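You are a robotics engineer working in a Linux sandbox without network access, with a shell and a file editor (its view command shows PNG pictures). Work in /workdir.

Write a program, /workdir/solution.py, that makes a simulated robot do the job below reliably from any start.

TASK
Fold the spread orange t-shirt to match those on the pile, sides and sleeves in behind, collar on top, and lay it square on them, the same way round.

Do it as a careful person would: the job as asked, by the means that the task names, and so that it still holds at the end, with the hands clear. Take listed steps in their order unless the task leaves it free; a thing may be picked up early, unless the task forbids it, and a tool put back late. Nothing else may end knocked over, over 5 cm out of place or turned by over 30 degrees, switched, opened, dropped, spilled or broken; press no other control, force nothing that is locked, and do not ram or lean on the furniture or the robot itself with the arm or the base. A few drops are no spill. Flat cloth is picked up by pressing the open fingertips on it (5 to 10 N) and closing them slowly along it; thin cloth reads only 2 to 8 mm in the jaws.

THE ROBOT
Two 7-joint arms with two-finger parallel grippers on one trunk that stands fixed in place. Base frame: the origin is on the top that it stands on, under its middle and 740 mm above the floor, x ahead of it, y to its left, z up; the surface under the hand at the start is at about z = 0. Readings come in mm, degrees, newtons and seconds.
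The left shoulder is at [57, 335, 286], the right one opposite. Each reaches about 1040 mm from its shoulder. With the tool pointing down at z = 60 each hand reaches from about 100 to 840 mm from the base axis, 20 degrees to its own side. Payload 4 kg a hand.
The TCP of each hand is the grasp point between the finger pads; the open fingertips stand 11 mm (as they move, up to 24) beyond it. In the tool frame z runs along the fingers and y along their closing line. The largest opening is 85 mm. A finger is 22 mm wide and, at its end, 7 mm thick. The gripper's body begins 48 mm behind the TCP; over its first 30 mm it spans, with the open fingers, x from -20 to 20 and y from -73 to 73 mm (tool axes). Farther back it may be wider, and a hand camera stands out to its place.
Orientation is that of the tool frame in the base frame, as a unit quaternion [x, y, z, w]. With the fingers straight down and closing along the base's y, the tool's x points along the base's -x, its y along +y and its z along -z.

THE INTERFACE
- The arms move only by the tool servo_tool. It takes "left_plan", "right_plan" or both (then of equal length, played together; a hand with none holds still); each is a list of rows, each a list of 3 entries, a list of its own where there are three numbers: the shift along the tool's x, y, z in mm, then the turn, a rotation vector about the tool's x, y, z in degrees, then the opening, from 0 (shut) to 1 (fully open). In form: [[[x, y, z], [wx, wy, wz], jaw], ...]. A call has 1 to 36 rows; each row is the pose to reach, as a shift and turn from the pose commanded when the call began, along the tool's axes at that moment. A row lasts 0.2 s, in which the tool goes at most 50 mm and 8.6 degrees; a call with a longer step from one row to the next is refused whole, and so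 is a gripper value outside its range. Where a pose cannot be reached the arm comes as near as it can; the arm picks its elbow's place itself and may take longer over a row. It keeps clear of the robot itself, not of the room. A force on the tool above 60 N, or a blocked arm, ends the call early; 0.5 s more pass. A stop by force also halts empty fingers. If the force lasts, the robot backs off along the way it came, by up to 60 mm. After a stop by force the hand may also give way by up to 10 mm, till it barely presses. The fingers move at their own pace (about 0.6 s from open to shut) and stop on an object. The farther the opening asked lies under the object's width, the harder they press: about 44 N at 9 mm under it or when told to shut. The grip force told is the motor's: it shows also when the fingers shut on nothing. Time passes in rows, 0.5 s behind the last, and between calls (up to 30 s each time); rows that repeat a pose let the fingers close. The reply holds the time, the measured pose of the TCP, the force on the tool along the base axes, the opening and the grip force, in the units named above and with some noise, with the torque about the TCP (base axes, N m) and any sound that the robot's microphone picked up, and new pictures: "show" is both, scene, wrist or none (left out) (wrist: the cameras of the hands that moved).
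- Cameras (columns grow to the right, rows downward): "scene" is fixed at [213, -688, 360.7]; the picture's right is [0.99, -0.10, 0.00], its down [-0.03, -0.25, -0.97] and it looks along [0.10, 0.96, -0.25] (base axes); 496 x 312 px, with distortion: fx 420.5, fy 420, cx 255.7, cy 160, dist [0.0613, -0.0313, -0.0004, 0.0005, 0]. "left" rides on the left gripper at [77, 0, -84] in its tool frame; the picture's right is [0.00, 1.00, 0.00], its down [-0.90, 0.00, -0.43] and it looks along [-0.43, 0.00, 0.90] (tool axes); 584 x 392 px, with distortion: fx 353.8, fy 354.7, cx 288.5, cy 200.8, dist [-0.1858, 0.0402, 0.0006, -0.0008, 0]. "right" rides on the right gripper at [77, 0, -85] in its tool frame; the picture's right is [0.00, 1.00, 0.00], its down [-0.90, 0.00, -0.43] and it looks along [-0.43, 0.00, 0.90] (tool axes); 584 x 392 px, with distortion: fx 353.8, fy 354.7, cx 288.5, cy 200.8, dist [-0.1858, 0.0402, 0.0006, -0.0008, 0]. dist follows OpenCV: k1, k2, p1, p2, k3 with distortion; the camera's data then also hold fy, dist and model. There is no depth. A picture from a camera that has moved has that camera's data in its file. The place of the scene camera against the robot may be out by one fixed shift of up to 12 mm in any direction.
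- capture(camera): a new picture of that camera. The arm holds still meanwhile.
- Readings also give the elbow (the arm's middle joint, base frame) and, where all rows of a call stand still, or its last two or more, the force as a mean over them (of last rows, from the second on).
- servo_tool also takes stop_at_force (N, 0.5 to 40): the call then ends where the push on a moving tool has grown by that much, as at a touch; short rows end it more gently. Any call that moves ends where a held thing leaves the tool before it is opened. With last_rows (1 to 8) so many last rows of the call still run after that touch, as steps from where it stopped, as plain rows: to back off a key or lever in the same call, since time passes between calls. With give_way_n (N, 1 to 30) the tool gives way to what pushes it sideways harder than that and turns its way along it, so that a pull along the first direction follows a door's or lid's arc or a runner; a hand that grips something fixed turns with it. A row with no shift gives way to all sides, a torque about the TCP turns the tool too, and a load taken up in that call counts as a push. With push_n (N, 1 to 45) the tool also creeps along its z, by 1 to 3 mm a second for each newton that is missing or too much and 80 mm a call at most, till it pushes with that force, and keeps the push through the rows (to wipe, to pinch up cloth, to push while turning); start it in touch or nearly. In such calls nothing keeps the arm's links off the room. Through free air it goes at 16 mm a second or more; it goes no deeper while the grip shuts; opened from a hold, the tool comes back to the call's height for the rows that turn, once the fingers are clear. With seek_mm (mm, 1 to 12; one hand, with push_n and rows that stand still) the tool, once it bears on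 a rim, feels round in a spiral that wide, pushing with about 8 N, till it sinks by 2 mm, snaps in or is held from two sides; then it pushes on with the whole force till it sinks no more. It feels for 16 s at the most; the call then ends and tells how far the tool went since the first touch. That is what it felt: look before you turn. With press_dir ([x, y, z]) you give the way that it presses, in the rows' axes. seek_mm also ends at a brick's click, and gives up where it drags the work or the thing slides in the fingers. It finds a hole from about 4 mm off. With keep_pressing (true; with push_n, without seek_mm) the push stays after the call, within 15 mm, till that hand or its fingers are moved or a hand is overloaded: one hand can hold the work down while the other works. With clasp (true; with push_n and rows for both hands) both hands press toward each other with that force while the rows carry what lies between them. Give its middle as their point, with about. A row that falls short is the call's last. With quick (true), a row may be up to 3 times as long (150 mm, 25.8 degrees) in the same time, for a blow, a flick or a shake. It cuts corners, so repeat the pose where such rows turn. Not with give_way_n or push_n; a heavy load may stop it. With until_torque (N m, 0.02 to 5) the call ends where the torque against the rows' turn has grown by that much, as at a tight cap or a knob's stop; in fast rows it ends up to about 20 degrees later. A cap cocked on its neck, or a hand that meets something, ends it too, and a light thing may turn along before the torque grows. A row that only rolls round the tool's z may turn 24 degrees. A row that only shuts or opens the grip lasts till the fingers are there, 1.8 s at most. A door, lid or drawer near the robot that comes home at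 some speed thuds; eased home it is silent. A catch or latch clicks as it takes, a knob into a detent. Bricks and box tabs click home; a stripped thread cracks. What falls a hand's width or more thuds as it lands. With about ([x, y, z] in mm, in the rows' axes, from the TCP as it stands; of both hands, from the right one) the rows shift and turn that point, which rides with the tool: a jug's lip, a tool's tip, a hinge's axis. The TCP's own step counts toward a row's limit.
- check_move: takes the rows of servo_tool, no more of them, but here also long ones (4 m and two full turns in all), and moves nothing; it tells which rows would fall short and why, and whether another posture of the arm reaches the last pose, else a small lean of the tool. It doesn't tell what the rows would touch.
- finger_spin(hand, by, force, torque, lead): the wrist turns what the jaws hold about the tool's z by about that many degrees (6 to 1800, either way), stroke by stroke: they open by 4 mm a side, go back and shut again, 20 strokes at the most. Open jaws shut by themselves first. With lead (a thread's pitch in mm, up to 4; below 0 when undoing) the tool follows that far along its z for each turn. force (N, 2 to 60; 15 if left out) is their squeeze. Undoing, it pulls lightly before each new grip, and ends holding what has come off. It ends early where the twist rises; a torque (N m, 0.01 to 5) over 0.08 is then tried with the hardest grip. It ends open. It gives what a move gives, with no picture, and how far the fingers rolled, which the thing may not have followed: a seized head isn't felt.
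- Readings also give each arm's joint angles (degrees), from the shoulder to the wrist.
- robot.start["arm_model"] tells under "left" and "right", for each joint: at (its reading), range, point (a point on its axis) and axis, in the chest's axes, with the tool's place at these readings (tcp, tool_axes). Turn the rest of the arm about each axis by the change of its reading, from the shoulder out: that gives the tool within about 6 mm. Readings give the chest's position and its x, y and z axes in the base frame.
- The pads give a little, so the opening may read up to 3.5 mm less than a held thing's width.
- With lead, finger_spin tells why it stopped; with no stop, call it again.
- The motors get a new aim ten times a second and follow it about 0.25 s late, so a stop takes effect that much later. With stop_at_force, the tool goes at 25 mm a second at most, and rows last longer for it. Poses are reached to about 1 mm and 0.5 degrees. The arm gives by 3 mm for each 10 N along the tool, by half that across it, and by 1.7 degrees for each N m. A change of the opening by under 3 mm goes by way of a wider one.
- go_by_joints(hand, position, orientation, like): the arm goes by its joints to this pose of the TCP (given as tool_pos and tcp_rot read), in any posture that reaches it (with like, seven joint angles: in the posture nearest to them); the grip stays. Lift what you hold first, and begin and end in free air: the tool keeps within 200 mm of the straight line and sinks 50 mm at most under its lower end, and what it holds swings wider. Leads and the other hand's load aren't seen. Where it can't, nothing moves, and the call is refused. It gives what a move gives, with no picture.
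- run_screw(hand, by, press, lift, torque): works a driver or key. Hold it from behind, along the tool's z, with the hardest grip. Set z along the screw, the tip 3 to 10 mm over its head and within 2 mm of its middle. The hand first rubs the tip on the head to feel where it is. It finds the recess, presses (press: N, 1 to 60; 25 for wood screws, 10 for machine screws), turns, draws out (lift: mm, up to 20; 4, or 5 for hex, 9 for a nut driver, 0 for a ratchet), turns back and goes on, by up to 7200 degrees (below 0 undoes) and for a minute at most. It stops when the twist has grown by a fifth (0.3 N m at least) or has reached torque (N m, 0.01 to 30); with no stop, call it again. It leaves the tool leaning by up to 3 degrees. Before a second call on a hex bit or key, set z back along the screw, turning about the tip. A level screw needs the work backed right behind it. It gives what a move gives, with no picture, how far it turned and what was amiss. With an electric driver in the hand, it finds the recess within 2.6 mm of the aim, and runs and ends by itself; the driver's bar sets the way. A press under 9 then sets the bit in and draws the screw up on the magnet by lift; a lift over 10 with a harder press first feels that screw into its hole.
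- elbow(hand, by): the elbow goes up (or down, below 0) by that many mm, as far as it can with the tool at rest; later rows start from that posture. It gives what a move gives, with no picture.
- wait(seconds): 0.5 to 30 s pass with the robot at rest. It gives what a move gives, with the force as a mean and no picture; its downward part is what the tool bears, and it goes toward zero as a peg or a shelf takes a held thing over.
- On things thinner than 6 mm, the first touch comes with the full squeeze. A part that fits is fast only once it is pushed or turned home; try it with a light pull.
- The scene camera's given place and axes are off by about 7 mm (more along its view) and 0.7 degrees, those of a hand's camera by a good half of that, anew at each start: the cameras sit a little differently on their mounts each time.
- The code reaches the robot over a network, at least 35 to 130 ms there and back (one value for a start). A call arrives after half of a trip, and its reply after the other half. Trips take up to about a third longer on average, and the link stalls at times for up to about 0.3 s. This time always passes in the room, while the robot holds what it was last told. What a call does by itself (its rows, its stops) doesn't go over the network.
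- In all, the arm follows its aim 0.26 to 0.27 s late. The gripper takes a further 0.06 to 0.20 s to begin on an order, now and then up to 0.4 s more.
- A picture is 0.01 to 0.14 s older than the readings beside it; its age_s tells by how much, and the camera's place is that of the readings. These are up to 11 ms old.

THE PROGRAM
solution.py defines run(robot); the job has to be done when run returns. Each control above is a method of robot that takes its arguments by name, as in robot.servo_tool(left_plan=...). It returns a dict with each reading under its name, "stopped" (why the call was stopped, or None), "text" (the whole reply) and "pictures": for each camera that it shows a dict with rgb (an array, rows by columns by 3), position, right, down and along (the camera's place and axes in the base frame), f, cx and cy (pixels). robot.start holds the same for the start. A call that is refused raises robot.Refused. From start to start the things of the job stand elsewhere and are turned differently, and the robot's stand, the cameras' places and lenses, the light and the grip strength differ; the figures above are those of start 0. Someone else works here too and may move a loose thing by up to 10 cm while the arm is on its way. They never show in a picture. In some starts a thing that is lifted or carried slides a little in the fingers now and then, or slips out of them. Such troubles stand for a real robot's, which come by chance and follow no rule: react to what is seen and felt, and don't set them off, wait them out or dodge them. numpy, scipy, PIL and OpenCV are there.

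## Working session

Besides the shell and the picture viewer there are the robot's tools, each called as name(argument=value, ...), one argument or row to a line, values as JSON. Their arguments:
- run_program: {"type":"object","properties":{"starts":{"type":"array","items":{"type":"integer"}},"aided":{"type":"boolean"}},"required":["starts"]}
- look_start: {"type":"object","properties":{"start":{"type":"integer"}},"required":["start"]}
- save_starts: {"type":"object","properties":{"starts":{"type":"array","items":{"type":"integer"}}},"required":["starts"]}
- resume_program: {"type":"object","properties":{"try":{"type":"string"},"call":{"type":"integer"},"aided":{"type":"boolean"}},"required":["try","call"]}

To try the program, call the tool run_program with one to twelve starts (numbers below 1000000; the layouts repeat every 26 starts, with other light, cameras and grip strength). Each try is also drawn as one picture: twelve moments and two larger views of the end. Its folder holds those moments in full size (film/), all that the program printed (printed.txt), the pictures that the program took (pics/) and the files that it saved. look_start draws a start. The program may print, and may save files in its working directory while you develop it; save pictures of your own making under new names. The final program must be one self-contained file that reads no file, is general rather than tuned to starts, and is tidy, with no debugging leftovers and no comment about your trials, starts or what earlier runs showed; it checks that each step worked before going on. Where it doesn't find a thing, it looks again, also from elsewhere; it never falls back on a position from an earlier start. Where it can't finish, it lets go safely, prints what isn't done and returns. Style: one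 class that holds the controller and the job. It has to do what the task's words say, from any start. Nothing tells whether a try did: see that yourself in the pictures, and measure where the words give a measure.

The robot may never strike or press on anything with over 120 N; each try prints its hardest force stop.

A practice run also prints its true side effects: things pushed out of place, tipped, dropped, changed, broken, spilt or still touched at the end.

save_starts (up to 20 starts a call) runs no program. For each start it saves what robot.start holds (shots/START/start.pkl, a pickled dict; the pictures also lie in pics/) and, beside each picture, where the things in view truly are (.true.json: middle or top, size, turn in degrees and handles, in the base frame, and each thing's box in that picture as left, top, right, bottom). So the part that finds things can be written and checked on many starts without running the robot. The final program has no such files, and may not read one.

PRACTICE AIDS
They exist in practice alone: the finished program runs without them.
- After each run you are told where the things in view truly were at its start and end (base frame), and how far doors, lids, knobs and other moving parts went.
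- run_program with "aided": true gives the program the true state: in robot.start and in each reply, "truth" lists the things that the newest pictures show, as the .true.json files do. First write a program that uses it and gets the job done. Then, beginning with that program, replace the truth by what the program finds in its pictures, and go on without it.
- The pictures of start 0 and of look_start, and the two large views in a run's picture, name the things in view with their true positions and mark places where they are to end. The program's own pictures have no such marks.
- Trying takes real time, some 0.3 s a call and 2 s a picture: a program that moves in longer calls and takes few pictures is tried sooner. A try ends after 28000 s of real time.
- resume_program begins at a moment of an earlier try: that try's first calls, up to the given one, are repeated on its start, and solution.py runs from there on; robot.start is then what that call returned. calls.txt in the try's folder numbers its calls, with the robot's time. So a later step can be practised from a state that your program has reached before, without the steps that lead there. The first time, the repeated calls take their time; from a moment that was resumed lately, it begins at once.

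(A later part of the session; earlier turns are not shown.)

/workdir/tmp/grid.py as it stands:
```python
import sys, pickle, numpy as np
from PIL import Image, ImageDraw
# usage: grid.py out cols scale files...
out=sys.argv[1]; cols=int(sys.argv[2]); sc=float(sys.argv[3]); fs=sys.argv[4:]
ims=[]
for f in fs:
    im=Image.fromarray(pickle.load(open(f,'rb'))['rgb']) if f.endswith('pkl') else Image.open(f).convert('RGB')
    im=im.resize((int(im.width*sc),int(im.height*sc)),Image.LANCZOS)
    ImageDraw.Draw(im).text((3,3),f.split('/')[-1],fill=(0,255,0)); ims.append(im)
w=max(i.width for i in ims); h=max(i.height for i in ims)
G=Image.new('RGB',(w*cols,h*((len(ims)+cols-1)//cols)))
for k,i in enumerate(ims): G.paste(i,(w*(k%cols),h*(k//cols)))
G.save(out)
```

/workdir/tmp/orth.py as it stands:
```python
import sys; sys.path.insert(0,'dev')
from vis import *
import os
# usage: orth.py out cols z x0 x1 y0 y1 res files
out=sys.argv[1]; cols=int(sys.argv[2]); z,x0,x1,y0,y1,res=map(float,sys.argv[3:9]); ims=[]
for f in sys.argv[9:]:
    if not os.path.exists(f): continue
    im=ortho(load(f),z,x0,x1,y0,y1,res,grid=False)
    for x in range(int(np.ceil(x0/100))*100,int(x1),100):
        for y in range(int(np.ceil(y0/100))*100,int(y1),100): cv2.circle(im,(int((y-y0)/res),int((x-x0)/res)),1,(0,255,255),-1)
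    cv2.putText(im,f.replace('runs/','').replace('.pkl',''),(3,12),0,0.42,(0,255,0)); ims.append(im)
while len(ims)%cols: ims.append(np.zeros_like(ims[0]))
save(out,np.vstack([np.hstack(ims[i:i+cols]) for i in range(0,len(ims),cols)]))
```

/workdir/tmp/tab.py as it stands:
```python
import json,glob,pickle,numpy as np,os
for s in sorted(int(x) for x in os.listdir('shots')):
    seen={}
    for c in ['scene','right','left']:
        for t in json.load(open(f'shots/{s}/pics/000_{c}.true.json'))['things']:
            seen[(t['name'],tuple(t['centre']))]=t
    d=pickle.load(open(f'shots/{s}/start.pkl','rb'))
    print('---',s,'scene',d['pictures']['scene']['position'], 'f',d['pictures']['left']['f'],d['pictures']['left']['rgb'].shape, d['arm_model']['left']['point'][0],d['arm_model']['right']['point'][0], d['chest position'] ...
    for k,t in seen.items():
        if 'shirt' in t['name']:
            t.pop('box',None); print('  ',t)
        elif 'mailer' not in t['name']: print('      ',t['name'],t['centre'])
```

```bash
cd /workdir; python3 tmp/orth.py tmp/a.png 6 10 100 620 -220 220 1.6 $(for s in 1 27 53 79 105 131 157 183 209 235 261 287; do echo runs/009_start$s/p_top2_left.pkl; done); python3 tmp/orth.py tmp/b.png 6 10 100 620 -220 220 1.6 $(for s in 1 27 105 131 157 183 209 235 287; do echo runs/009_start$s/p_top3_left.pkl; done); python3 tmp/orth.py tmp/c.png 6 10 100 620 -220 220 1.6 $(for s in 1 27 53 79 105 131 157 183 209 235 261 287; do echo runs/009_start$s/p_top4_left.pkl; done)
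```

```text
(no output)
```

View /workdir/tmp/a.png

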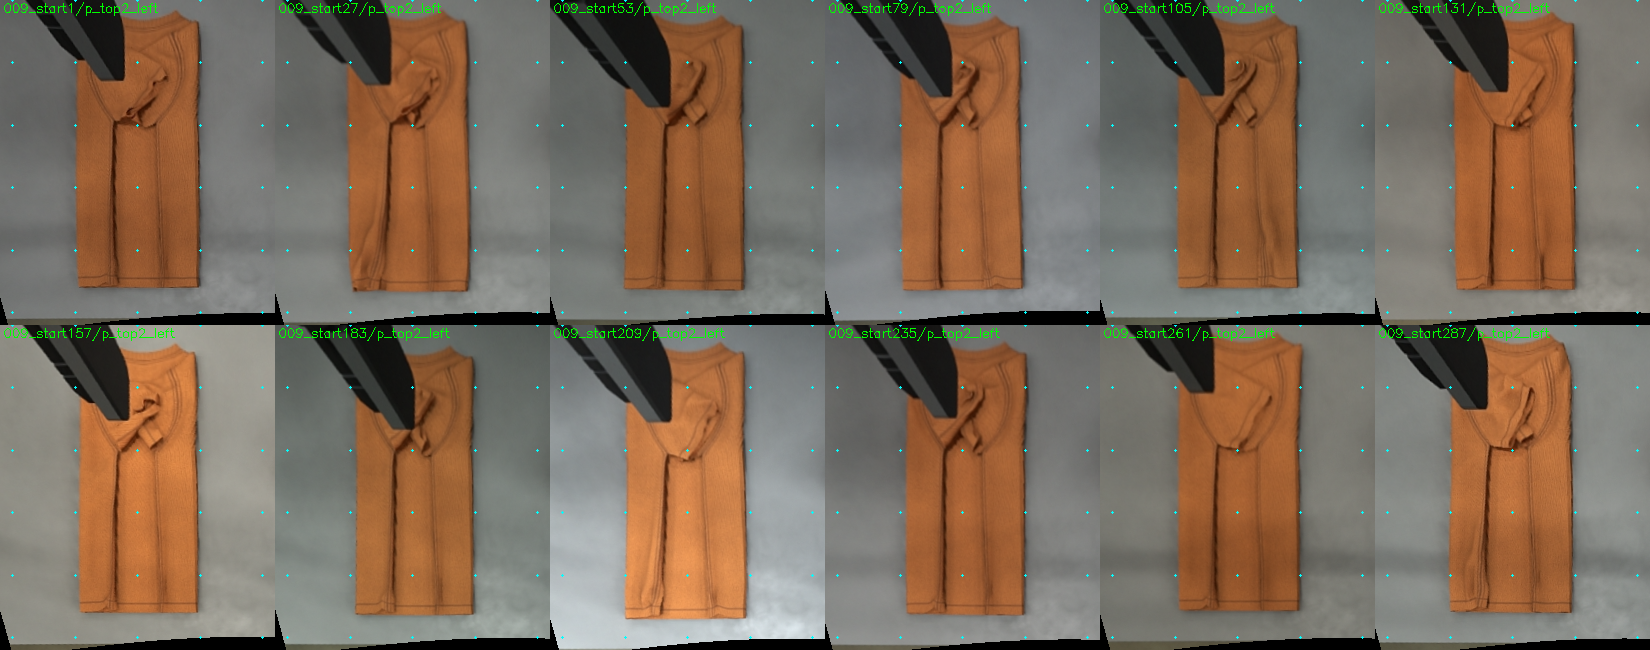

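View /workdir/tmp/b.png

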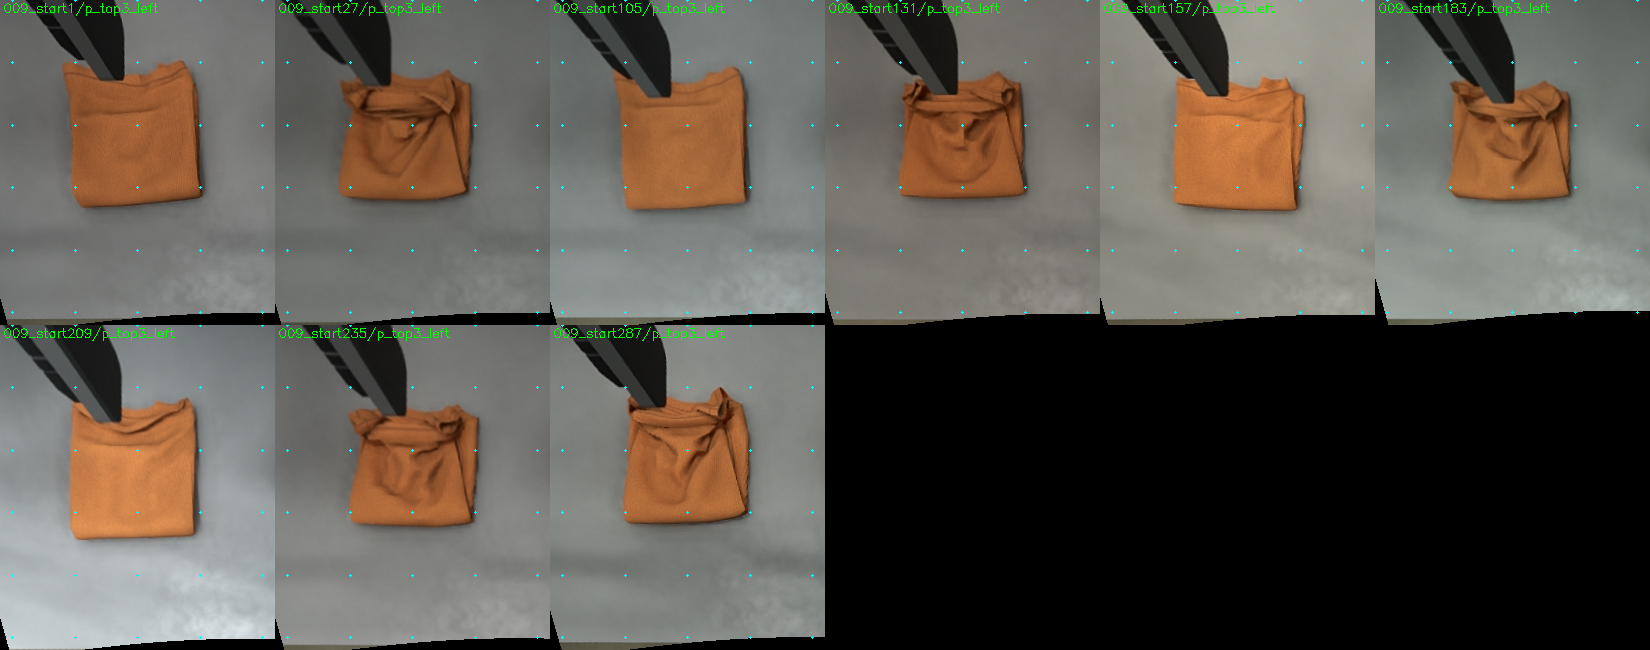

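View /workdir/tmp/c.png

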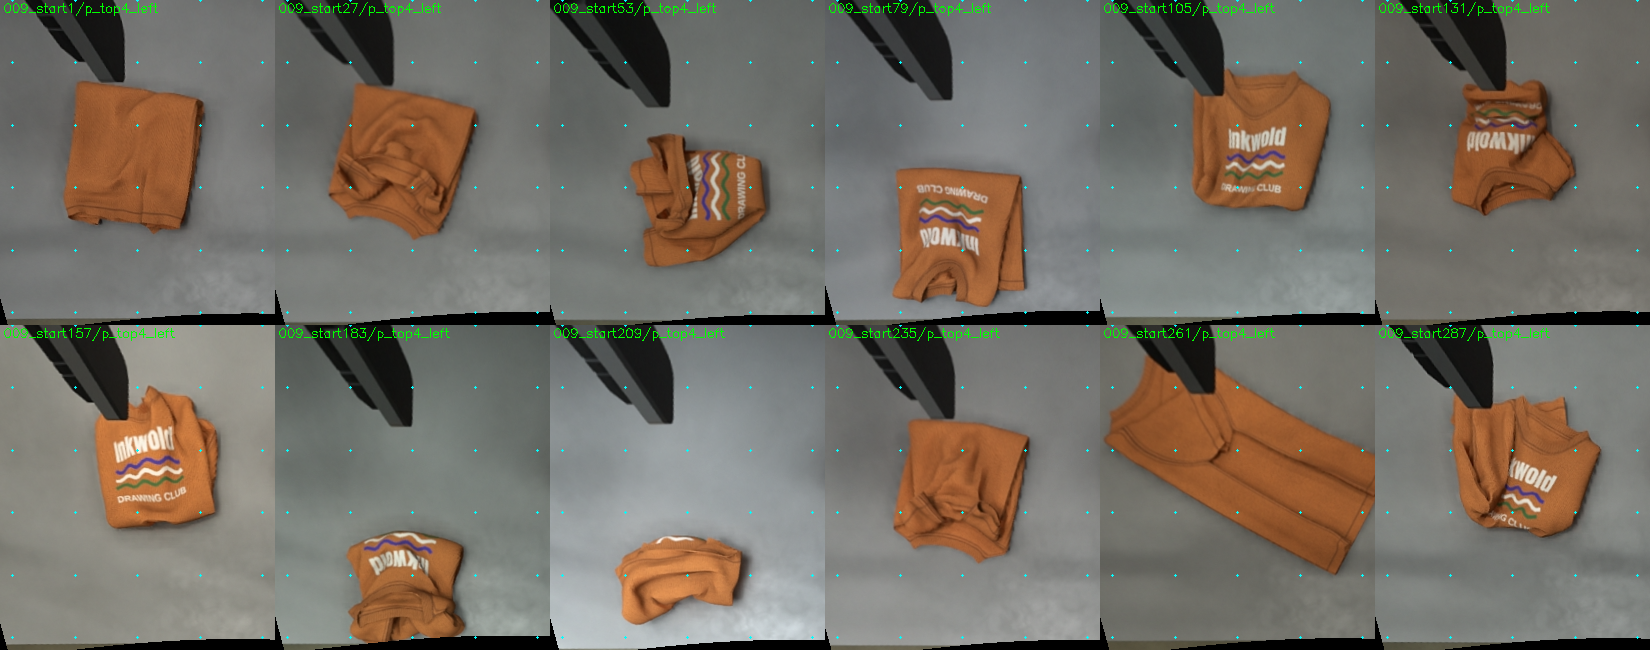

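```bash
cd /workdir; python3 tmp/grid.py tmp/a.png 4 0.8 runs/009_start105/p_P{grip,hang,over,laid}_scene.pkl runs/009_start157/p_O{grip,hang,over,laid}_scene.pkl runs/009_start131/p_F{grip,hang,over,laid}_scene.pkl runs/009_start183/p_C{grip,hang,over,laid}_scene.pkl runs/009_start53/p_S{hang,turn,drape}_scene.pkl runs/009_start79/p_Smid_scene.pkl; python3 tmp/grid.py tmp/b.png 3 1 runs/009_start{105,157,79}/p_top4_left.pkl runs/009_start{105,157,79}/p_top4_right.pkl runs/009_start{105,157,79}/p_top4_scene.pkl
```

```text
(no output)
```

View /workdir/tmp/a.png

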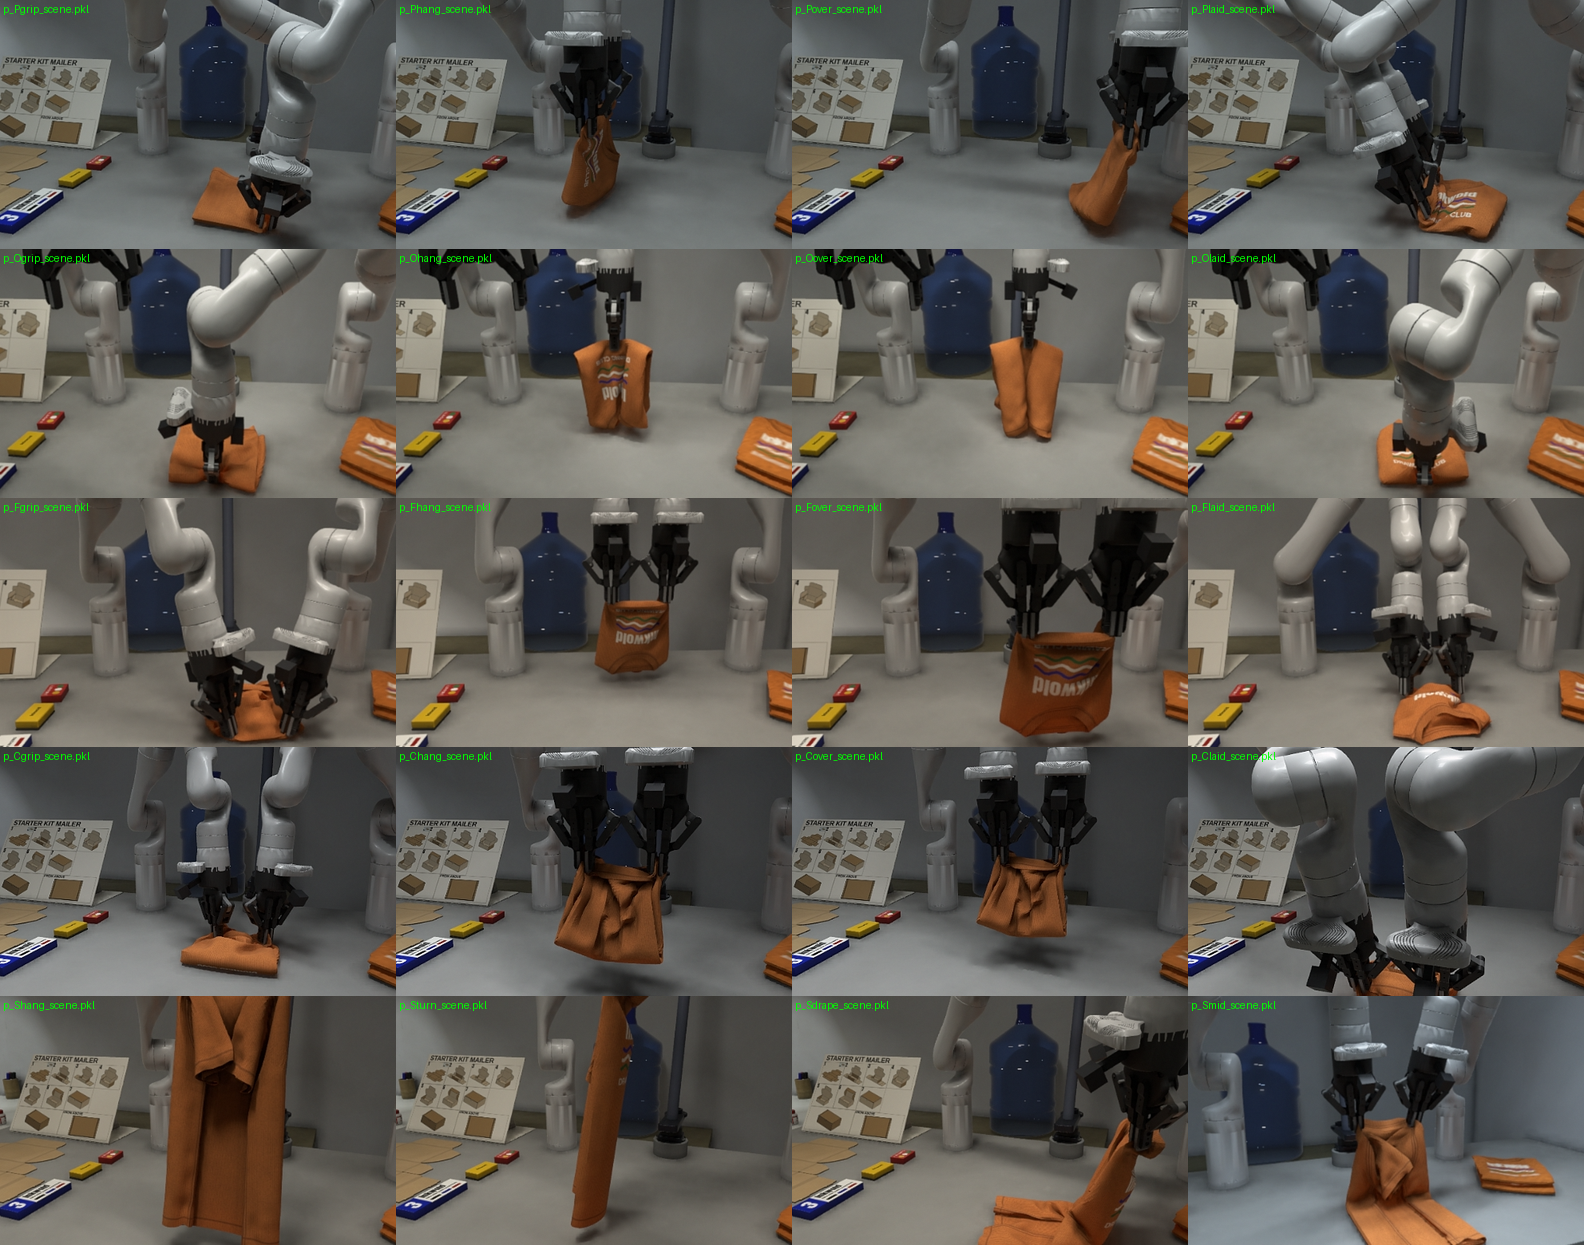

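View /workdir/tmp/b.png

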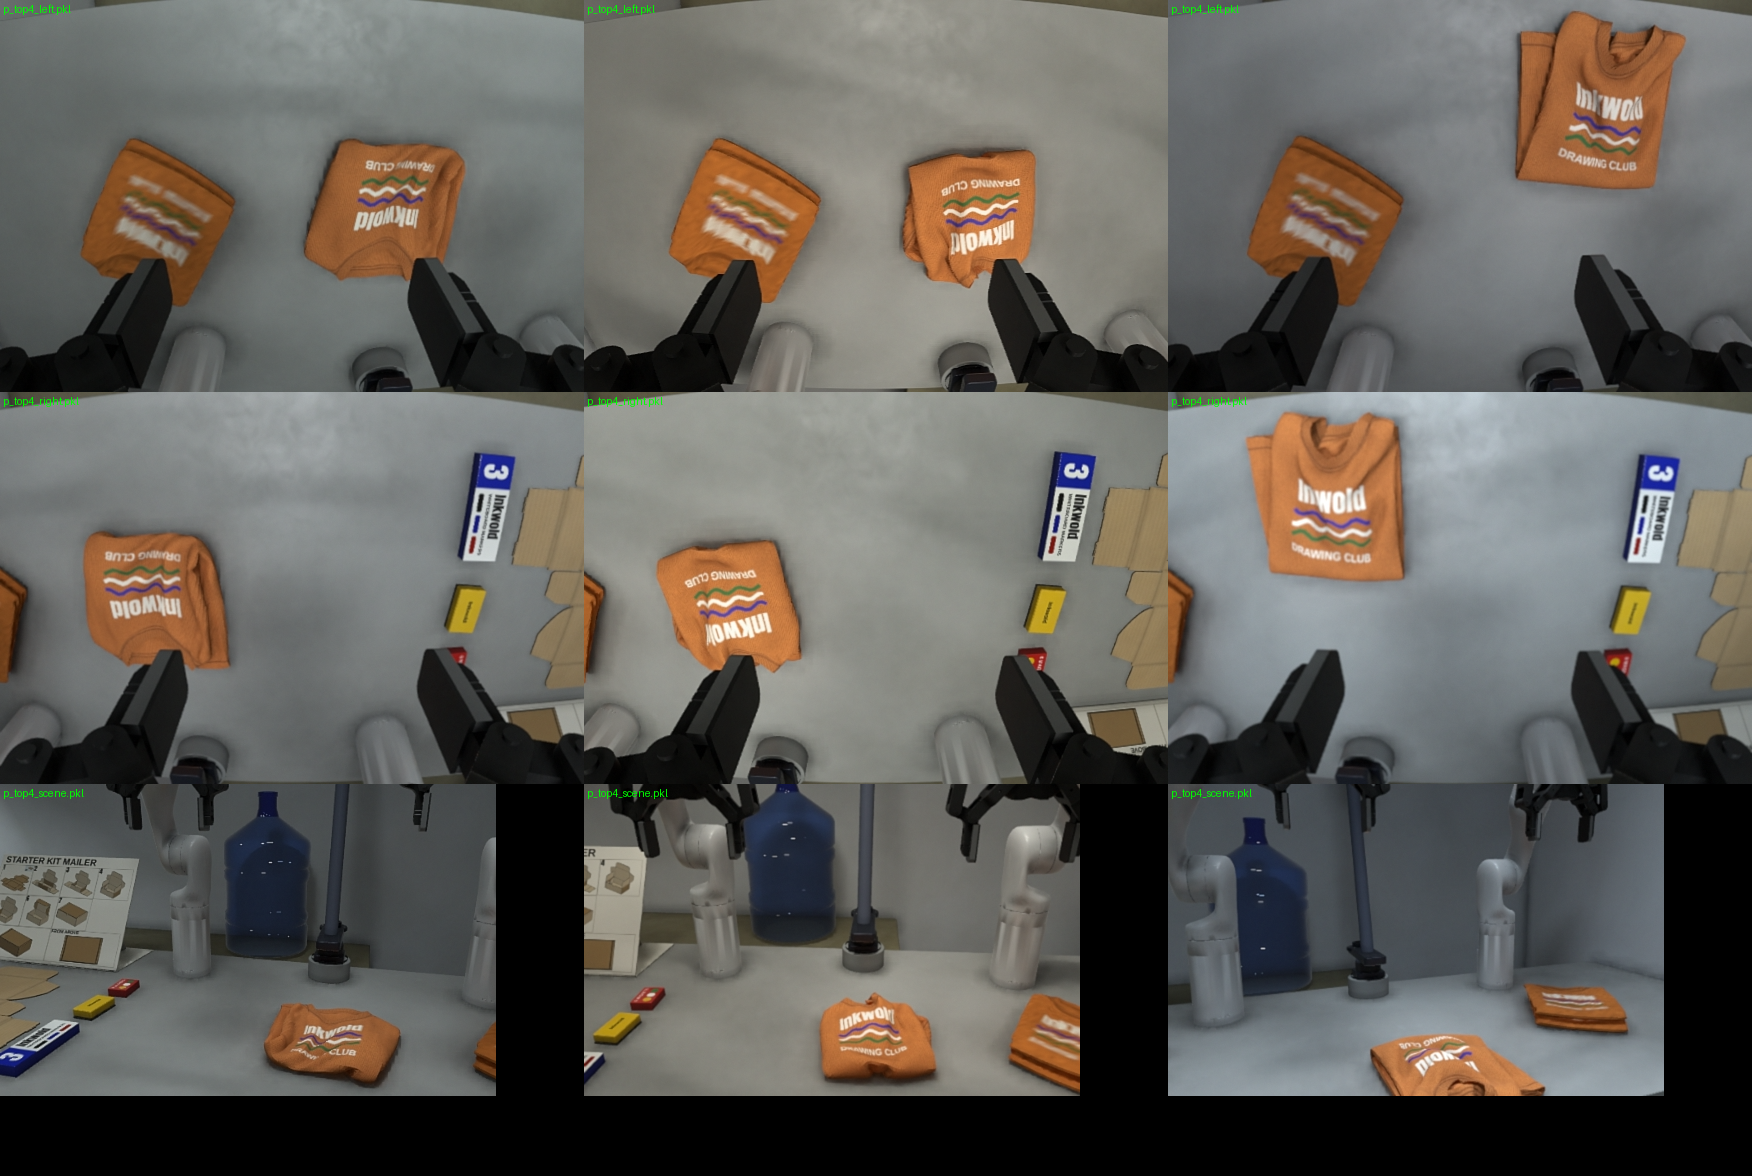

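```bash
cd /workdir; ls runs/009_start157 runs/009_start157/pics | head -80; cat runs/009_start157/calls.txt | cut -c1-150 | head -70; cat shots/1/pics/000_scene.true.json | head -c 2500; python3 tmp/tab.py
```

```text
runs/009_start157:
calls.txt
film
film.png
log.txt
p_Hmid_scene.pkl
p_Ogrip_left.pkl
p_Ogrip_scene.pkl
p_Ohang_left.pkl
p_Ohang_scene.pkl
p_Olaid_left.pkl
p_Olaid_scene.pkl
p_Oover_scene.pkl
p_top0_left.pkl
p_top0_right.pkl
p_top1_left.pkl
p_top1_right.pkl
p_top1_scene.pkl
p_top2_left.pkl
p_top2_right.pkl
p_top2_scene.pkl
p_top3_left.pkl
p_top3_right.pkl
p_top3_scene.pkl
p_top4_left.pkl
p_top4_right.pkl
p_top4_scene.pkl
pics
printed.txt
solution.py

runs/009_start157/pics:
000_left.json
000_left.png
000_right.json
000_right.png
000_scene.json
000_scene.png
002_left.json
002_left.png
002_right.json
002_right.png
016_left.json
016_left.png
016_right.json
016_right.png
016_scene.json
016_scene.png
029_left.json
029_left.png
029_right.json
029_right.png
029_scene.json
029_scene.png
037_scene.json
037_scene.png
042_left.json
042_left.png
042_right.json
042_right.png
042_scene.json
042_scene.png
049_left.json
049_left.png
049_scene.json
049_scene.png
050_left.json
050_left.png
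050_scene.json
050_scene.png
052_scene.json
052_scene.png
053_left.json
053_left.png
053_scene.json
053_scene.png
056_left.json
056_left.png
056_right.json
056_right.png
1 4.8 s servo_tool
2 5.8 s servo_tool
3 8.1 s servo_tool
4 10.9 s servo_tool
5 11.9 s servo_tool
6 13.4 s servo_tool
7 15.0 s servo_tool
8 16.4 s servo_tool
9 20.8 s servo_tool
10 23.4 s servo_tool
11 24.1 s servo_tool
12 26.3 s servo_tool
13 28.7 s servo_tool
14 31.3 s servo_tool
15 32.0 s servo_tool
16 33.6 s servo_tool
17 35.2 s servo_tool
18 40.8 s servo_tool
19 45.0 s servo_tool
20 47.4 s servo_tool
21 48.3 s servo_tool
22 50.5 s servo_tool
23 54.1 s servo_tool
24 54.8 s servo_tool
25 56.4 s servo_tool
26 58.2 s servo_tool
27 63.8 s servo_tool
28 67.3 s servo_tool
29 70.1 s servo_tool
30 72.6 s servo_tool
31 73.4 s servo_tool
32 76.5 s servo_tool
33 80.4 s servo_tool
34 81.2 s servo_tool
35 83.6 s servo_tool
36 85.8 s servo_tool
37 87.4 s servo_tool
38 88.1 s servo_tool
39 91.5 s servo_tool
40 96.3 s servo_tool
41 97.3 s servo_tool
42 100.9 s servo_tool
43 103.9 s servo_tool
44 104.7 s servo_tool
45 107.8 s servo_tool
{"time_s": 0.0, "things": [{"name": "orange t-shirt", "centre": [328.0, -4.0, 2.0], "corners": [[213.0, 248.0, 3.0], [214.0, -256.0, 3.0], [560.0, -170.0, 2.0], [559.0, 163.0, 2.0]], "top_z": 9.0, "box": [136, 202, 416, 321]}, {"name": "folded orange t-shirt", "centre": [301.0, 366.0, 31.0], "size": [189.0, 229.0, 21.0], "yaw": 59.0, "tilt": 0, "foot_top_z": [21.0, 42.0], "box": [190, 166, 281, 194]}, {"name": "marker pack", "centre": [470.0, -425.0, 10.0], "size": [142.0, 50.0, 19.0], "yaw": -180.0, "tilt": 0, "foot_top_z": [0.0, 19.0]}, {"name": "folded orange t-shirt", "centre": [308.0, 368.0, 10.0], "size": [189.0, 229.0, 21.0], "yaw": 56.0, "tilt": 0, "foot_top_z": [-2.0, 22.0], "box":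 [192, 179, 284, 201]}, {"name": "mini eraser", "centre": [320.0, -425.0, 10.0], "size": [72.0, 42.0, 20.0], "yaw": 176.0, "tilt": 0, "foot_top_z": [0.0, 20.0]}, {"name": "brown mailer right inner wall", "centre": [445.0, -521.0, 2.0], "handles": [[445.0, -497.0, 2.0]], "moves": "turns", "axis": [1.0, 0.0, 0.0], "pivot": [445.0, -552.0, 2.0], "now": 0.0, "shut_open": [90.0, 0.0]}, {"name": "brown mailer right wall top", "centre": [445.0, -555.0, 2.0], "moves": "turns", "axis": [1.0, 0.0, 0.0], "pivot": [445.0, -559.0, 2.0], "now": 0.0, "shut_open": [90.0, 0.0]}]}--- 0 scene [ 213.  -688.   360.7] f 353.8 (392, 584, 3) [60.0, 330.0, -128.3] [60.0, -330.0, -128.3] [-0.0, -0.0, 285.9]
   {'name': 'orange t-shirt', 'centre': [328.0, -25.0, 2.0], 'corners': [[157.0, 193.0, 3.0], [276.0, -298.0, 3.0], [592.0, -132.0, 2.0], [514.0, 191.0, 2.0]], 'top_z': 8.0}
   {'name': 'folded orange t-shirt', 'centre': [328.0, 427.0, 31.0], 'size': [189.0, 229.0, 21.0], 'yaw': 120.0, 'tilt': 0, 'foot_top_z': [21.0, 42.0]}
       marker pack [470.0, -375.0, 10.0]
   {'name': 'folded orange t-shirt', 'centre': [326.0, 438.0, 10.0], 'size': [189.0, 229.0, 21.0], 'yaw': 118.0, 'tilt': 0, 'foot_top_z': [-2.0, 22.0]}
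       mini eraser [320.0, -375.0, 10.0]
--- 1 scene [ 255.2 -739.6  364.4] f 353.8 (392, 584, 3) [60.0, 330.0, -128.3] [60.0, -330.0, -128.3] [-0.1, 0.1, 285.8]
   {'name': 'orange t-shirt', 'centre': [328.0, -4.0, 2.0], 'corners': [[213.0, 248.0, 3.0], [214.0, -256.0, 3.0], [560.0, -170.0, 2.0], [559.0, 163.0, 2.0]], 'top_z': 9.0}
   {'name': 'folded orange t-shirt', 'centre': [301.0, 366.0, 31.0], 'size': [189.0, 229.0, 21.0], 'yaw': 59.0, 'tilt': 0, 'foot_top_z': [21.0, 42.0]}
       marker pack [470.0, -425.0, 10.0]
   {'name': 'folded orange t-shirt', 'centre': [308.0, 368.0, 10.0], 'size': [189.0, 229.0, 21.0], 'yaw': 56.0, 'tilt': 0, 'foot_top_z': [-2.0, 22.0]}
       mini eraser [320.0, -425.0, 10.0]
--- 2 scene [984.8 -81.7 399.9] f 353.8 (392, 584, 3) [60.0, 330.0, -128.3] [60.0, -330.0, -128.3] [-0.1, 0.0, 285.8]
   {'name': 'orange t-shirt', 'centre': [304.0, -64.0, 2.0], 'corners': [[170.0, 178.0, 3.0], [209.0, -325.0, 3.0], [548.0, -212.0, 2.0], [522.0, 120.0, 2.0]], 'top_z': 8.0}
       marker pack [470.0, -425.0, 10.0]
       mini eraser [320.0, -425.0, 10.0]
   {'name': 'folded orange t-shirt', 'centre': [305.0, 359.0, 31.0], 'size': [189.0, 229.0, 21.0], 'yaw': 62.0, 'tilt': 0, 'foot_top_z': [21.0, 42.0]}
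   {'name': 'folded orange t-shirt', 'centre': [312.0, 361.0, 10.0], 'size': [189.0, 229.0, 21.0], 'yaw': 59.0, 'tilt': 0, 'foot_top_z': [-2.0, 22.0]}
       magnet pack [215.0, -425.0, 9.0]
--- 3 scene [ 908.1 -647.4  461.7] f 353.8 (392, 584, 3) [60.0, 330.0, -128.3] [60.0, -330.0, -128.3] [-0.1, -0.2, 285.6]
   {'name': 'orange t-shirt', 'centre': [297.0, -73.0, 2.0], 'corners': [[167.0, -318.0, 3.0], [518.0, -254.0, 2.0], [538.0, 79.0, 2.0], [198.0, 185.0, 3.0]], 'top_z': 9.0}
       marker pack [470.0, -475.0, 10.0]
       mini eraser [320.0, -475.0, 10.0]
   {'name': 'folded orange t-shirt', 'centre': [338.0, 378.0, 31.0], 'size': [189.0, 229.0, 21.0], 'yaw': 100.0, 'tilt': 0, 'foot_top_z': [21.0, 42.0]}
   {'name': 'folded orange t-shirt', 'centre': [336.0, 380.0, 10.0], 'size': [189.0, 229.0, 21.0], 'yaw': 97.0, 'tilt': 0, 'foot_top_z': [-2.0, 22.0]}
       magnet pack [215.0, -475.0, 9.0]
--- 4 scene [947.6 294.8 296.6] f 353.8 (392, 584, 3) [60.0, 330.0, -128.3] [60.0, -330.0, -128.3] [0.1, 0.2, 286.0]
   {'name': 'orange t-shirt', 'centre': [296.0, -57.0, 2.0], 'corners': [[186.0, 198.0, 3.0], [176.0, -307.0, 3.0], [524.0, -228.0, 2.0], [531.0, 105.0, 2.0]], 'top_z': 8.0}
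       marker pack [470.0, -475.0, 10.0]
       mini eraser [320.0, -475.0, 10.0]
   {'name': 'folded orange t-shirt', 'centre': [311.0, 382.0, 31.0], 'size': [189.0, 229.0, 21.0], 'yaw': 83.0, 'tilt': 0, 'foot_top_z': [21.0, 42.0]}
   {'name': 'folded orange t-shirt', 'centre': [314.0, 397.0, 10.0], 'size': [189.0, 229.0, 21.0], 'yaw': 80.0, 'tilt': 0, 'foot_top_z': [-2.0, 22.0]}
       magnet pack [215.0, -475.0, 9.0]
--- 5 scene [967.4 256.  327.8] f 353.8 (392, 584, 3) [60.0, 330.0, -128.3] [60.0, -330.0, -128.3] [-0.2, -0.1, 285.8]
   {'name': 'orange t-shirt', 'centre': [269.0, 43.0, 2.0], 'corners': [[66.0, 231.0, 3.0], [261.0, -234.0, 3.0], [547.0, -21.0, 2.0], [418.0, 286.0, 2.0]], 'top_z': 9.0}
       marker pack [470.0, -325.0, 10.0]
   {'name': 'folded orange t-shirt', 'centre': [248.0, 521.0, 31.0], 'size': [189.0, 229.0, 21.0], 'yaw': 123.0, 'tilt': 0, 'foot_top_z': [21.0, 42.0]}
       mini eraser [320.0, -325.0, 10.0]
   {'name': 'folded orange t-shirt', 'centre': [245.0, 532.0, 10.0], 'size': [189.0, 229.0, 21.0], 'yaw': 120.0, 'tilt': 0, 'foot_top_z': [-2.0, 22.0]}
       magnet pack [215.0, -325.0, 9.0]
--- 6 scene [ 933.1 -151.6  399.7] f 353.8 (392, 584, 3) [60.0, 330.0, -128.3] [60.0, -330.0, -128.3] [-0.2, 0.1, 285.7]
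   {'name': 'orange t-shirt', 'centre': [307.0, 58.0, 2.0], 'corners': [[136.0, 277.0, 3.0], [255.0, -214.0, 3.0], [571.0, -48.0, 2.0], [493.0, 275.0, 2.0]], 'top_z': 8.0}
   {'name': 'folded orange t-shirt', 'centre': [247.0, 517.0, 31.0], 'size': [189.0, 229.0, 21.0], 'yaw': 80.0, 'tilt': 0, 'foot_top_z': [21.0, 42.0]}
   {'name': 'folded orange t-shirt', 'centre': [250.0, 529.0, 10.0], 'size': [189.0, 229.0, 21.0], 'yaw': 77.0, 'tilt': 0, 'foot_top_z': [-2.0, 22.0]}
       mini eraser [320.0, -325.0, 10.0]
       marker pack [470.0, -325.0, 10.0]
--- 7 scene [ 296.8 -606.3  420.8] f 353.8 (392, 584, 3) [60.0, 330.0, -128.3] [60.0, -330.0, -128.3] [-0.2, -0.0, 285.7]
   {'name': 'orange t-shirt', 'centre': [278.0, 56.0, 2.0], 'corners': [[98.0, 267.0, 3.0], [238.0, -218.0, 3.0], [547.0, -39.0, 2.0], [454.0, 281.0, 2.0]], 'top_z': 8.0}
   {'name': 'folded orange t-shirt', 'centre': [357.0, 452.0, 31.0], 'size': [189.0, 229.0, 21.0], 'yaw': 67.0, 'tilt': 0, 'foot_top_z': [21.0, 42.0]}
       marker pack [470.0, -325.0, 10.0]
   {'name': 'folded orange t-shirt', 'centre': [363.0, 454.0, 10.0], 'size': [189.0, 229.0, 21.0], 'yaw': 65.0, 'tilt': 0, 'foot_top_z': [-2.0, 22.0]}
       mini eraser [320.0, -325.0, 10.0]
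--- 8 scene [728.1 479.8 290.3] f 353.8 (392, 584, 3) [60.0, 330.0, -128.3] [60.0, -330.0, -128.3] [-0.1, -0.1, 285.8]
   {'name': 'orange t-shirt', 'centre': [286.0, -64.0, 2.0], 'corners': [[114.0, 153.0, 3.0], [235.0, -337.0, 3.0], [551.0, -170.0, 2.0], [471.0, 153.0, 2.0]], 'top_z': 9.0}
       marker pack [470.0, -475.0, 10.0]
       mini eraser [320.0, -475.0, 10.0]
   {'name': 'folded orange t-shirt', 'centre': [378.0, 298.0, 31.0], 'size': [189.0, 229.0, 21.0], 'yaw': 109.0, 'tilt': 0, 'foot_top_z': [21.0, 42.0]}
   {'name': 'folded orange t-shirt', 'centre': [375.0, 303.0, 10.0], 'size': [189.0, 229.0, 21.0], 'yaw': 106.0, 'tilt': 0, 'foot_top_z': [-2.0, 22.0]}
       magnet pack [215.0, -475.0, 9.0]
--- 9 scene [ 943.9 -161.9  457. ] f 353.8 (392, 584, 3) [60.0, 330.0, -128.3] [60.0, -330.0, -128.3] [-0.1, 0.0, 285.7]
   {'name': 'orange t-shirt', 'centre': [284.0, 35.0, 2.0], 'corners': [[112.0, 252.0, 3.0], [235.0, -236.0, 2.0], [548.0, -72.0, 2.0], [469.0, 251.0, 2.0]], 'top_z': 10.0}
       marker pack [470.0, -375.0, 10.0]
   {'name': 'folded orange t-shirt', 'centre': [383.0, 459.0, 31.0], 'size': [189.0, 229.0, 21.0], 'yaw': 123.0, 'tilt': 0, 'foot_top_z': [21.0, 42.0]}
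       mini eraser [320.0, -375.0, 10.0]
   {'name': 'folded orange t-shirt', 'centre': [381.0, 470.0, 10.0], 'size': [189.0, 229.0, 21.0], 'yaw': 121.0, 'tilt': 0, 'foot_top_z': [-2.0, 22.0]}
       magnet pack [215.0, -375.0, 9.0]
--- 10 scene [ 287.  -614.6  285.7] f 353.8 (392, 584, 3) [60.0, 330.0, -128.3] [60.0, -330.0, -128.3] [0.1, -0.1, 285.8]
   {'name': 'orange t-shirt', 'centre': [269.0, 36.0, 2.0], 'corners': [[148.0, 286.0, 3.0], [160.0, -219.0, 3.0], [504.0, -125.0, 2.0], [497.0, 208.0, 2.0]], 'top_z': 8.0}
       marker pack [470.0, -325.0, 10.0]
       mini eraser [320.0, -325.0, 10.0]
   {'name': 'folded orange t-shirt', 'centre': [236.0, 510.0, 31.0], 'size': [189.0, 229.0, 21.0], 'yaw': 77.0, 'tilt': 0, 'foot_top_z': [21.0, 42.0]}
   {'name': 'folded orange t-shirt', 'centre': [240.0, 520.0, 10.0], 'size': [189.0, 229.0, 21.0], 'yaw': 74.0, 'tilt': 0, 'foot_top_z': [-2.0, 22.0]}
--- 11 scene [ 896.5 -379.8  470.2] f 353.8 (392, 584, 3) [60.0, 330.0, -128.3] [60.0, -330.0, -128.3] [-0.0, 0.1, 285.9]
   {'name': 'orange t-shirt', 'centre': [307.0, -64.0, 2.0], 'corners': [[169.0, 177.0, 3.0], [217.0, -326.0, 3.0], [553.0, -207.0, 2.0], [521.0, 125.0, 2.0]], 'top_z': 10.0}
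   {'name': 'folded orange t-shirt', 'centre': [291.0, 332.0, 31.0], 'size': [189.0, 229.0, 21.0], 'yaw': 102.0, 'tilt': 0, 'foot_top_z': [21.0, 42.0]}
       marker pack [470.0, -425.0, 10.0]
   {'name': 'folded orange t-shirt', 'centre': [289.0, 334.0, 10.0], 'size': [189.0, 229.0, 21.0], 'yaw': 99.0, 'tilt': 0, 'foot_top_z': [-2.0, 22.0]}
       mini eraser [320.0, -425.0, 10.0]
       magnet pack [215.0, -425.0, 9.0]
--- 12 scene [ 745.8 -632.1  334.9] f 353.8 (392, 584, 3) [60.0, 330.0, -128.3] [60.0, -330.0, -128.3] [0.1, -0.0, 285.8]
   {'name': 'orange t-shirt', 'centre': [285.0, -53.0, 2.0], 'corners': [[131.0, 178.0, 3.0], [213.0, -320.0, 3.0], [540.0, -180.0, 2.0], [487.0, 149.0, 2.0]], 'top_z': 8.0}
       marker pack [470.0, -425.0, 10.0]
       mini eraser [320.0, -425.0, 10.0]
   {'name': 'folded orange t-shirt', 'centre': [271.0, 394.0, 31.0], 'size': [189.0, 229.0, 21.0], 'yaw': 101.0, 'tilt': 0, 'foot_top_z': [21.0, 42.0]}
   {'name': 'folded orange t-shirt', 'centre': [268.0, 396.0, 10.0], 'size': [189.0, 229.0, 21.0], 'yaw': 98.0, 'tilt': 0, 'foot_top_z': [-2.0, 22.0]}
--- 27 scene [ 999.6 -135.4  376.6] f 353.8 (392, 584, 3) [60.0, 330.0, -128.3] [60.0, -330.0, -128.3] [0.1, 0.1, 285.8]
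   {'name': 'orange t-shirt', 'centre': [328.0, -4.0, 2.0], 'corners': [[213.0, 248.0, 3.0], [214.0, -256.0, 3.0], [560.0, -170.0, 2.0], [559.0, 163.0, 2.0]], 'top_z': 9.0}
       marker pack [470.0, -425.0, 10.0]
   {'name': 'folded orange t-shirt', 'centre': [301.0, 366.0, 31.0], 'size': [189.0, 229.0, 21.0], 'yaw': 59.0, 'tilt': 0, 'foot_top_z': [21.0, 42.0]}
   {'name': 'folded orange t-shirt', 'centre': [308.0, 368.0, 10.0], 'size': [189.0, 229.0, 21.0], 'yaw': 56.0, 'tilt': 0, 'foot_top_z': [-2.0, 22.0]}
       mini eraser [320.0, -425.0, 10.0]
       magnet pack [215.0, -425.0, 9.0]
--- 53 scene [956.1 142.5 364.8] f 353.8 (392, 584, 3) [60.0, 330.0, -128.3] [60.0, -330.0, -128.3] [0.1, 0.1, 285.9]
   {'name': 'orange t-shirt', 'centre': [328.0, -4.0, 2.0], 'corners': [[213.0, 248.0, 3.0], [214.0, -256.0, 3.0], [560.0, -170.0, 2.0], [559.0, 163.0, 2.0]], 'top_z': 9.0}
       marker pack [470.0, -425.0, 10.0]
       mini eraser [320.0, -425.0, 10.0]
   {'name': 'folded orange t-shirt', 'centre': [301.0, 366.0, 31.0], 'size': [189.0, 229.0, 21.0], 'yaw': 59.0, 'tilt': 0, 'foot_top_z': [21.0, 42.0]}
   {'name': 'folded orange t-shirt', 'centre': [308.0, 368.0, 10.0], 'size': [189.0, 229.0, 21.0], 'yaw': 56.0, 'tilt': 0, 'foot_top_z': [-2.0, 22.0]}
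       magnet pack [215.0, -425.0, 9.0]
--- 79 scene [ 992.7 -266.1  310.1] f 353.8 (392, 584, 3) [60.0, 330.0, -128.3] [60.0, -330.0, -128.3] [0.2, -0.1, 285.8]
   {'name': 'orange t-shirt', 'centre': [328.0, -4.0, 2.0], 'corners': [[213.0, 248.0, 3.0], [213.0, -257.0, 3.0], [560.0, -170.0, 2.0], [559.0, 163.0, 2.0]], 'top_z': 9.0}
       marker pack [470.0, -425.0, 10.0]
       mini eraser [320.0, -425.0, 10.0]
   {'name': 'folded orange t-shirt', 'centre': [301.0, 366.0, 31.0], 'size': [189.0, 229.0, 21.0], 'yaw': 59.0, 'tilt': 0, 'foot_top_z': [21.0, 42.0]}
   {'name': 'folded orange t-shirt', 'centre': [308.0, 368.0, 10.0], 'size': [189.0, 229.0, 21.0], 'yaw': 56.0, 'tilt': 0, 'foot_top_z': [-2.0, 22.0]}
--- 105 scene [963.7  73.8 372.7] f 353.8 (392, 584, 3) [60.0, 330.0, -128.3] [60.0, -330.0, -128.3] [0.1, 0.0, 285.8]
   {'name': 'orange t-shirt', 'centre': [328.0, -4.0, 2.0], 'corners': [[213.0, 248.0, 3.0], [214.0, -256.0, 3.0], [560.0, -170.0, 2.0], [559.0, 163.0, 2.0]], 'top_z': 9.0}
       marker pack [470.0, -425.0, 10.0]
       mini eraser [320.0, -425.0, 10.0]
   {'name': 'folded orange t-shirt', 'centre': [301.0, 366.0, 31.0], 'size': [189.0, 229.0, 21.0], 'yaw': 59.0, 'tilt': 0, 'foot_top_z': [21.0, 42.0]}
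   {'name': 'folded orange t-shirt', 'centre': [308.0, 368.0, 10.0], 'size': [189.0, 229.0, 21.0], 'yaw': 56.0, 'tilt': 0, 'foot_top_z': [-2.0, 22.0]}
       magnet pack [215.0, -425.0, 9.0]
--- 131 scene [ 965.4 -132.2  346.2] f 353.8 (392, 584, 3) [60.0, 330.0, -128.3] [60.0, -330.0, -128.3] [0.1, -0.0, 285.8]
   {'name': 'orange t-shirt', 'centre': [328.0, -4.0, 2.0], 'corners': [[213.0, 248.0, 3.0], [213.0, -257.0, 3.0], [560.0, -170.0, 2.0], [559.0, 163.0, 2.0]], 'top_z': 9.0}
       marker pack [470.0, -425.0, 10.0]
       mini eraser [320.0, -425.0, 10.0]
       magnet pack [215.0, -425.0, 9.0]
   {'name': 'folded orange t-shirt', 'centre': [301.0, 366.0, 31.0], 'size': [189.0, 229.0, 21.0], 'yaw': 59.0, 'tilt': 0, 'foot_top_z': [21.0, 42.0]}
   {'name': 'folded orange t-shirt', 'centre': [308.0, 368.0, 10.0], 'size': [189.0, 229.0, 21.0], 'yaw': 56.0, 'tilt': 0, 'foot_top_z': [-2.0, 22.0]}
--- 157 scene [927.1  24.1 437. ] f 353.8 (392, 584, 3) [60.0, 330.0, -128.3] [60.0, -330.0, -128.3] [-0.1, 0.0, 285.7]
   {'name': 'orange t-shirt', 'centre': [328.0, -4.0, 2.0], 'corners': [[213.0, 248.0, 3.0], [214.0, -256.0, 3.0], [560.0, -170.0, 2.0], [559.0, 163.0, 2.0]], 'top_z': 9.0}
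       marker pack [470.0, -425.0, 10.0]
       mini eraser [320.0, -425.0, 10.0]
   {'name': 'folded orange t-shirt', 'centre': [301.0, 366.0, 31.0], 'size': [189.0, 229.0, 21.0], 'yaw': 59.0, 'tilt': 0, 'foot_top_z': [21.0, 42.0]}
   {'name': 'folded orange t-shirt', 'centre': [308.0, 368.0, 10.0], 'size': [189.0, 229.0, 21.0], 'yaw': 56.0, 'tilt': 0, 'foot_top_z': [-2.0, 22.0]}
       magnet pack [215.0, -425.0, 9.0]
--- 183 scene [1001.6  124.   317. ] f 353.8 (392, 584, 3) [60.0, 330.0, -128.3] [60.0, -330.0, -128.3] [0.1, -0.0, 285.7]
   {'name': 'orange t-shirt', 'centre': [328.0, -4.0, 2.0], 'corners': [[213.0, 248.0, 3.0], [214.0, -256.0, 3.0], [560.0, -170.0, 2.0], [559.0, 163.0, 2.0]], 'top_z': 9.0}
       marker pack [470.0, -425.0, 10.0]
   {'name': 'folded orange t-shirt', 'centre': [301.0, 366.0, 31.0], 'size': [189.0, 229.0, 21.0], 'yaw': 59.0, 'tilt': 0, 'foot_top_z': [21.0, 42.0]}
   {'name': 'folded orange t-shirt', 'centre': [308.0, 368.0, 10.0], 'size': [189.0, 229.0, 21.0], 'yaw': 56.0, 'tilt': 0, 'foot_top_z': [-2.0, 22.0]}
       mini eraser [320.0, -425.0, 10.0]
       magnet pack [215.0, -425.0, 9.0]
--- 209 scene [ 896.8 -286.6  456.7] f 353.8 (392, 584, 3) [60.0, 330.0, -128.3] [60.0, -330.0, -128.3] [-0.1, 0.0, 285.9]
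   {'name': 'orange t-shirt', 'centre': [328.0, -4.0, 2.0], 'corners': [[213.0, 248.0, 3.0], [213.0, -257.0, 3.0], [560.0, -170.0, 2.0], [559.0, 163.0, 2.0]], 'top_z': 9.0}
       marker pack [470.0, -425.0, 10.0]
       mini eraser [320.0, -425.0, 10.0]
   {'name': 'folded orange t-shirt', 'centre': [301.0, 366.0, 31.0], 'size': [189.0, 229.0, 21.0], 'yaw': 59.0, 'tilt': 0, 'foot_top_z': [21.0, 42.0]}
   {'name': 'folded orange t-shirt', 'centre': [308.0, 368.0, 10.0], 'size': [189.0, 229.0, 21.0], 'yaw': 56.0, 'tilt': 0, 'foot_top_z': [-2.0, 22.0]}
       magnet pack [215.0, -425.0, 9.0]
--- 235 scene [942.3 212.8 288.3] f 353.8 (392, 584, 3) [60.0, 330.0, -128.3] [60.0, -330.0, -128.3] [-0.2, 0.1, 285.8]
   {'name': 'orange t-shirt', 'centre': [328.0, -4.0, 2.0], 'corners': [[213.0, 248.0, 3.0], [213.0, -257.0, 3.0], [560.0, -170.0, 2.0], [559.0, 163.0, 2.0]], 'top_z': 9.0}
       marker pack [470.0, -425.0, 10.0]
       mini eraser [320.0, -425.0, 10.0]
   {'name': 'folded orange t-shirt', 'centre': [301.0, 366.0, 31.0], 'size': [189.0, 229.0, 21.0], 'yaw': 59.0, 'tilt': 0, 'foot_top_z': [21.0, 42.0]}
   {'name': 'folded orange t-shirt', 'centre': [308.0, 368.0, 10.0], 'size': [189.0, 229.0, 21.0], 'yaw': 56.0, 'tilt': 0, 'foot_top_z': [-2.0, 22.0]}
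       magnet pack [215.0, -425.0, 9.0]
--- 261 scene [256.1 615.7 410.7] f 353.8 (392, 584, 3) [60.0, 330.0, -128.3] [60.0, -330.0, -128.3] [-0.1, -0.1, 285.9]
   {'name': 'orange t-shirt', 'centre': [328.0, -4.0, 2.0], 'corners': [[213.0, 248.0, 3.0], [214.0, -256.0, 3.0], [560.0, -170.0, 2.0], [559.0, 163.0, 2.0]], 'top_z': 9.0}
       marker pack [470.0, -425.0, 10.0]
   {'name': 'folded orange t-shirt', 'centre': [301.0, 366.0, 31.0], 'size': [189.0, 229.0, 21.0], 'yaw': 59.0, 'tilt': 0, 'foot_top_z': [21.0, 42.0]}
       mini eraser [320.0, -425.0, 10.0]
   {'name': 'folded orange t-shirt', 'centre': [308.0, 368.0, 10.0], 'size': [189.0, 229.0, 21.0], 'yaw': 56.0, 'tilt': 0, 'foot_top_z': [-2.0, 22.0]}
       magnet pack [215.0, -425.0, 9.0]
--- 287 scene [1000.  -151.7  422.7] f 353.8 (392, 584, 3) [60.0, 330.0, -128.3] [60.0, -330.0, -128.3] [-0.0, 0.1, 285.7]
   {'name': 'orange t-shirt', 'centre': [328.0, -4.0, 2.0], 'corners': [[213.0, 248.0, 3.0], [214.0, -256.0, 3.0], [560.0, -170.0, 2.0], [559.0, 163.0, 2.0]], 'top_z': 9.0}
       marker pack [470.0, -425.0, 10.0]
       mini eraser [320.0, -425.0, 10.0]
   {'name': 'folded orange t-shirt', 'centre': [301.0, 366.0, 31.0], 'size': [189.0, 229.0, 21.0], 'yaw': 59.0, 'tilt': 0, 'foot_top_z': [21.0, 42.0]}
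   {'name': 'folded orange t-shirt', 'centre': [308.0, 368.0, 10.0], 'size': [189.0, 229.0, 21.0], 'yaw': 56.0, 'tilt': 0, 'foot_top_z': [-2.0, 22.0]}
       magnet pack [215.0, -425.0, 9.0]
```

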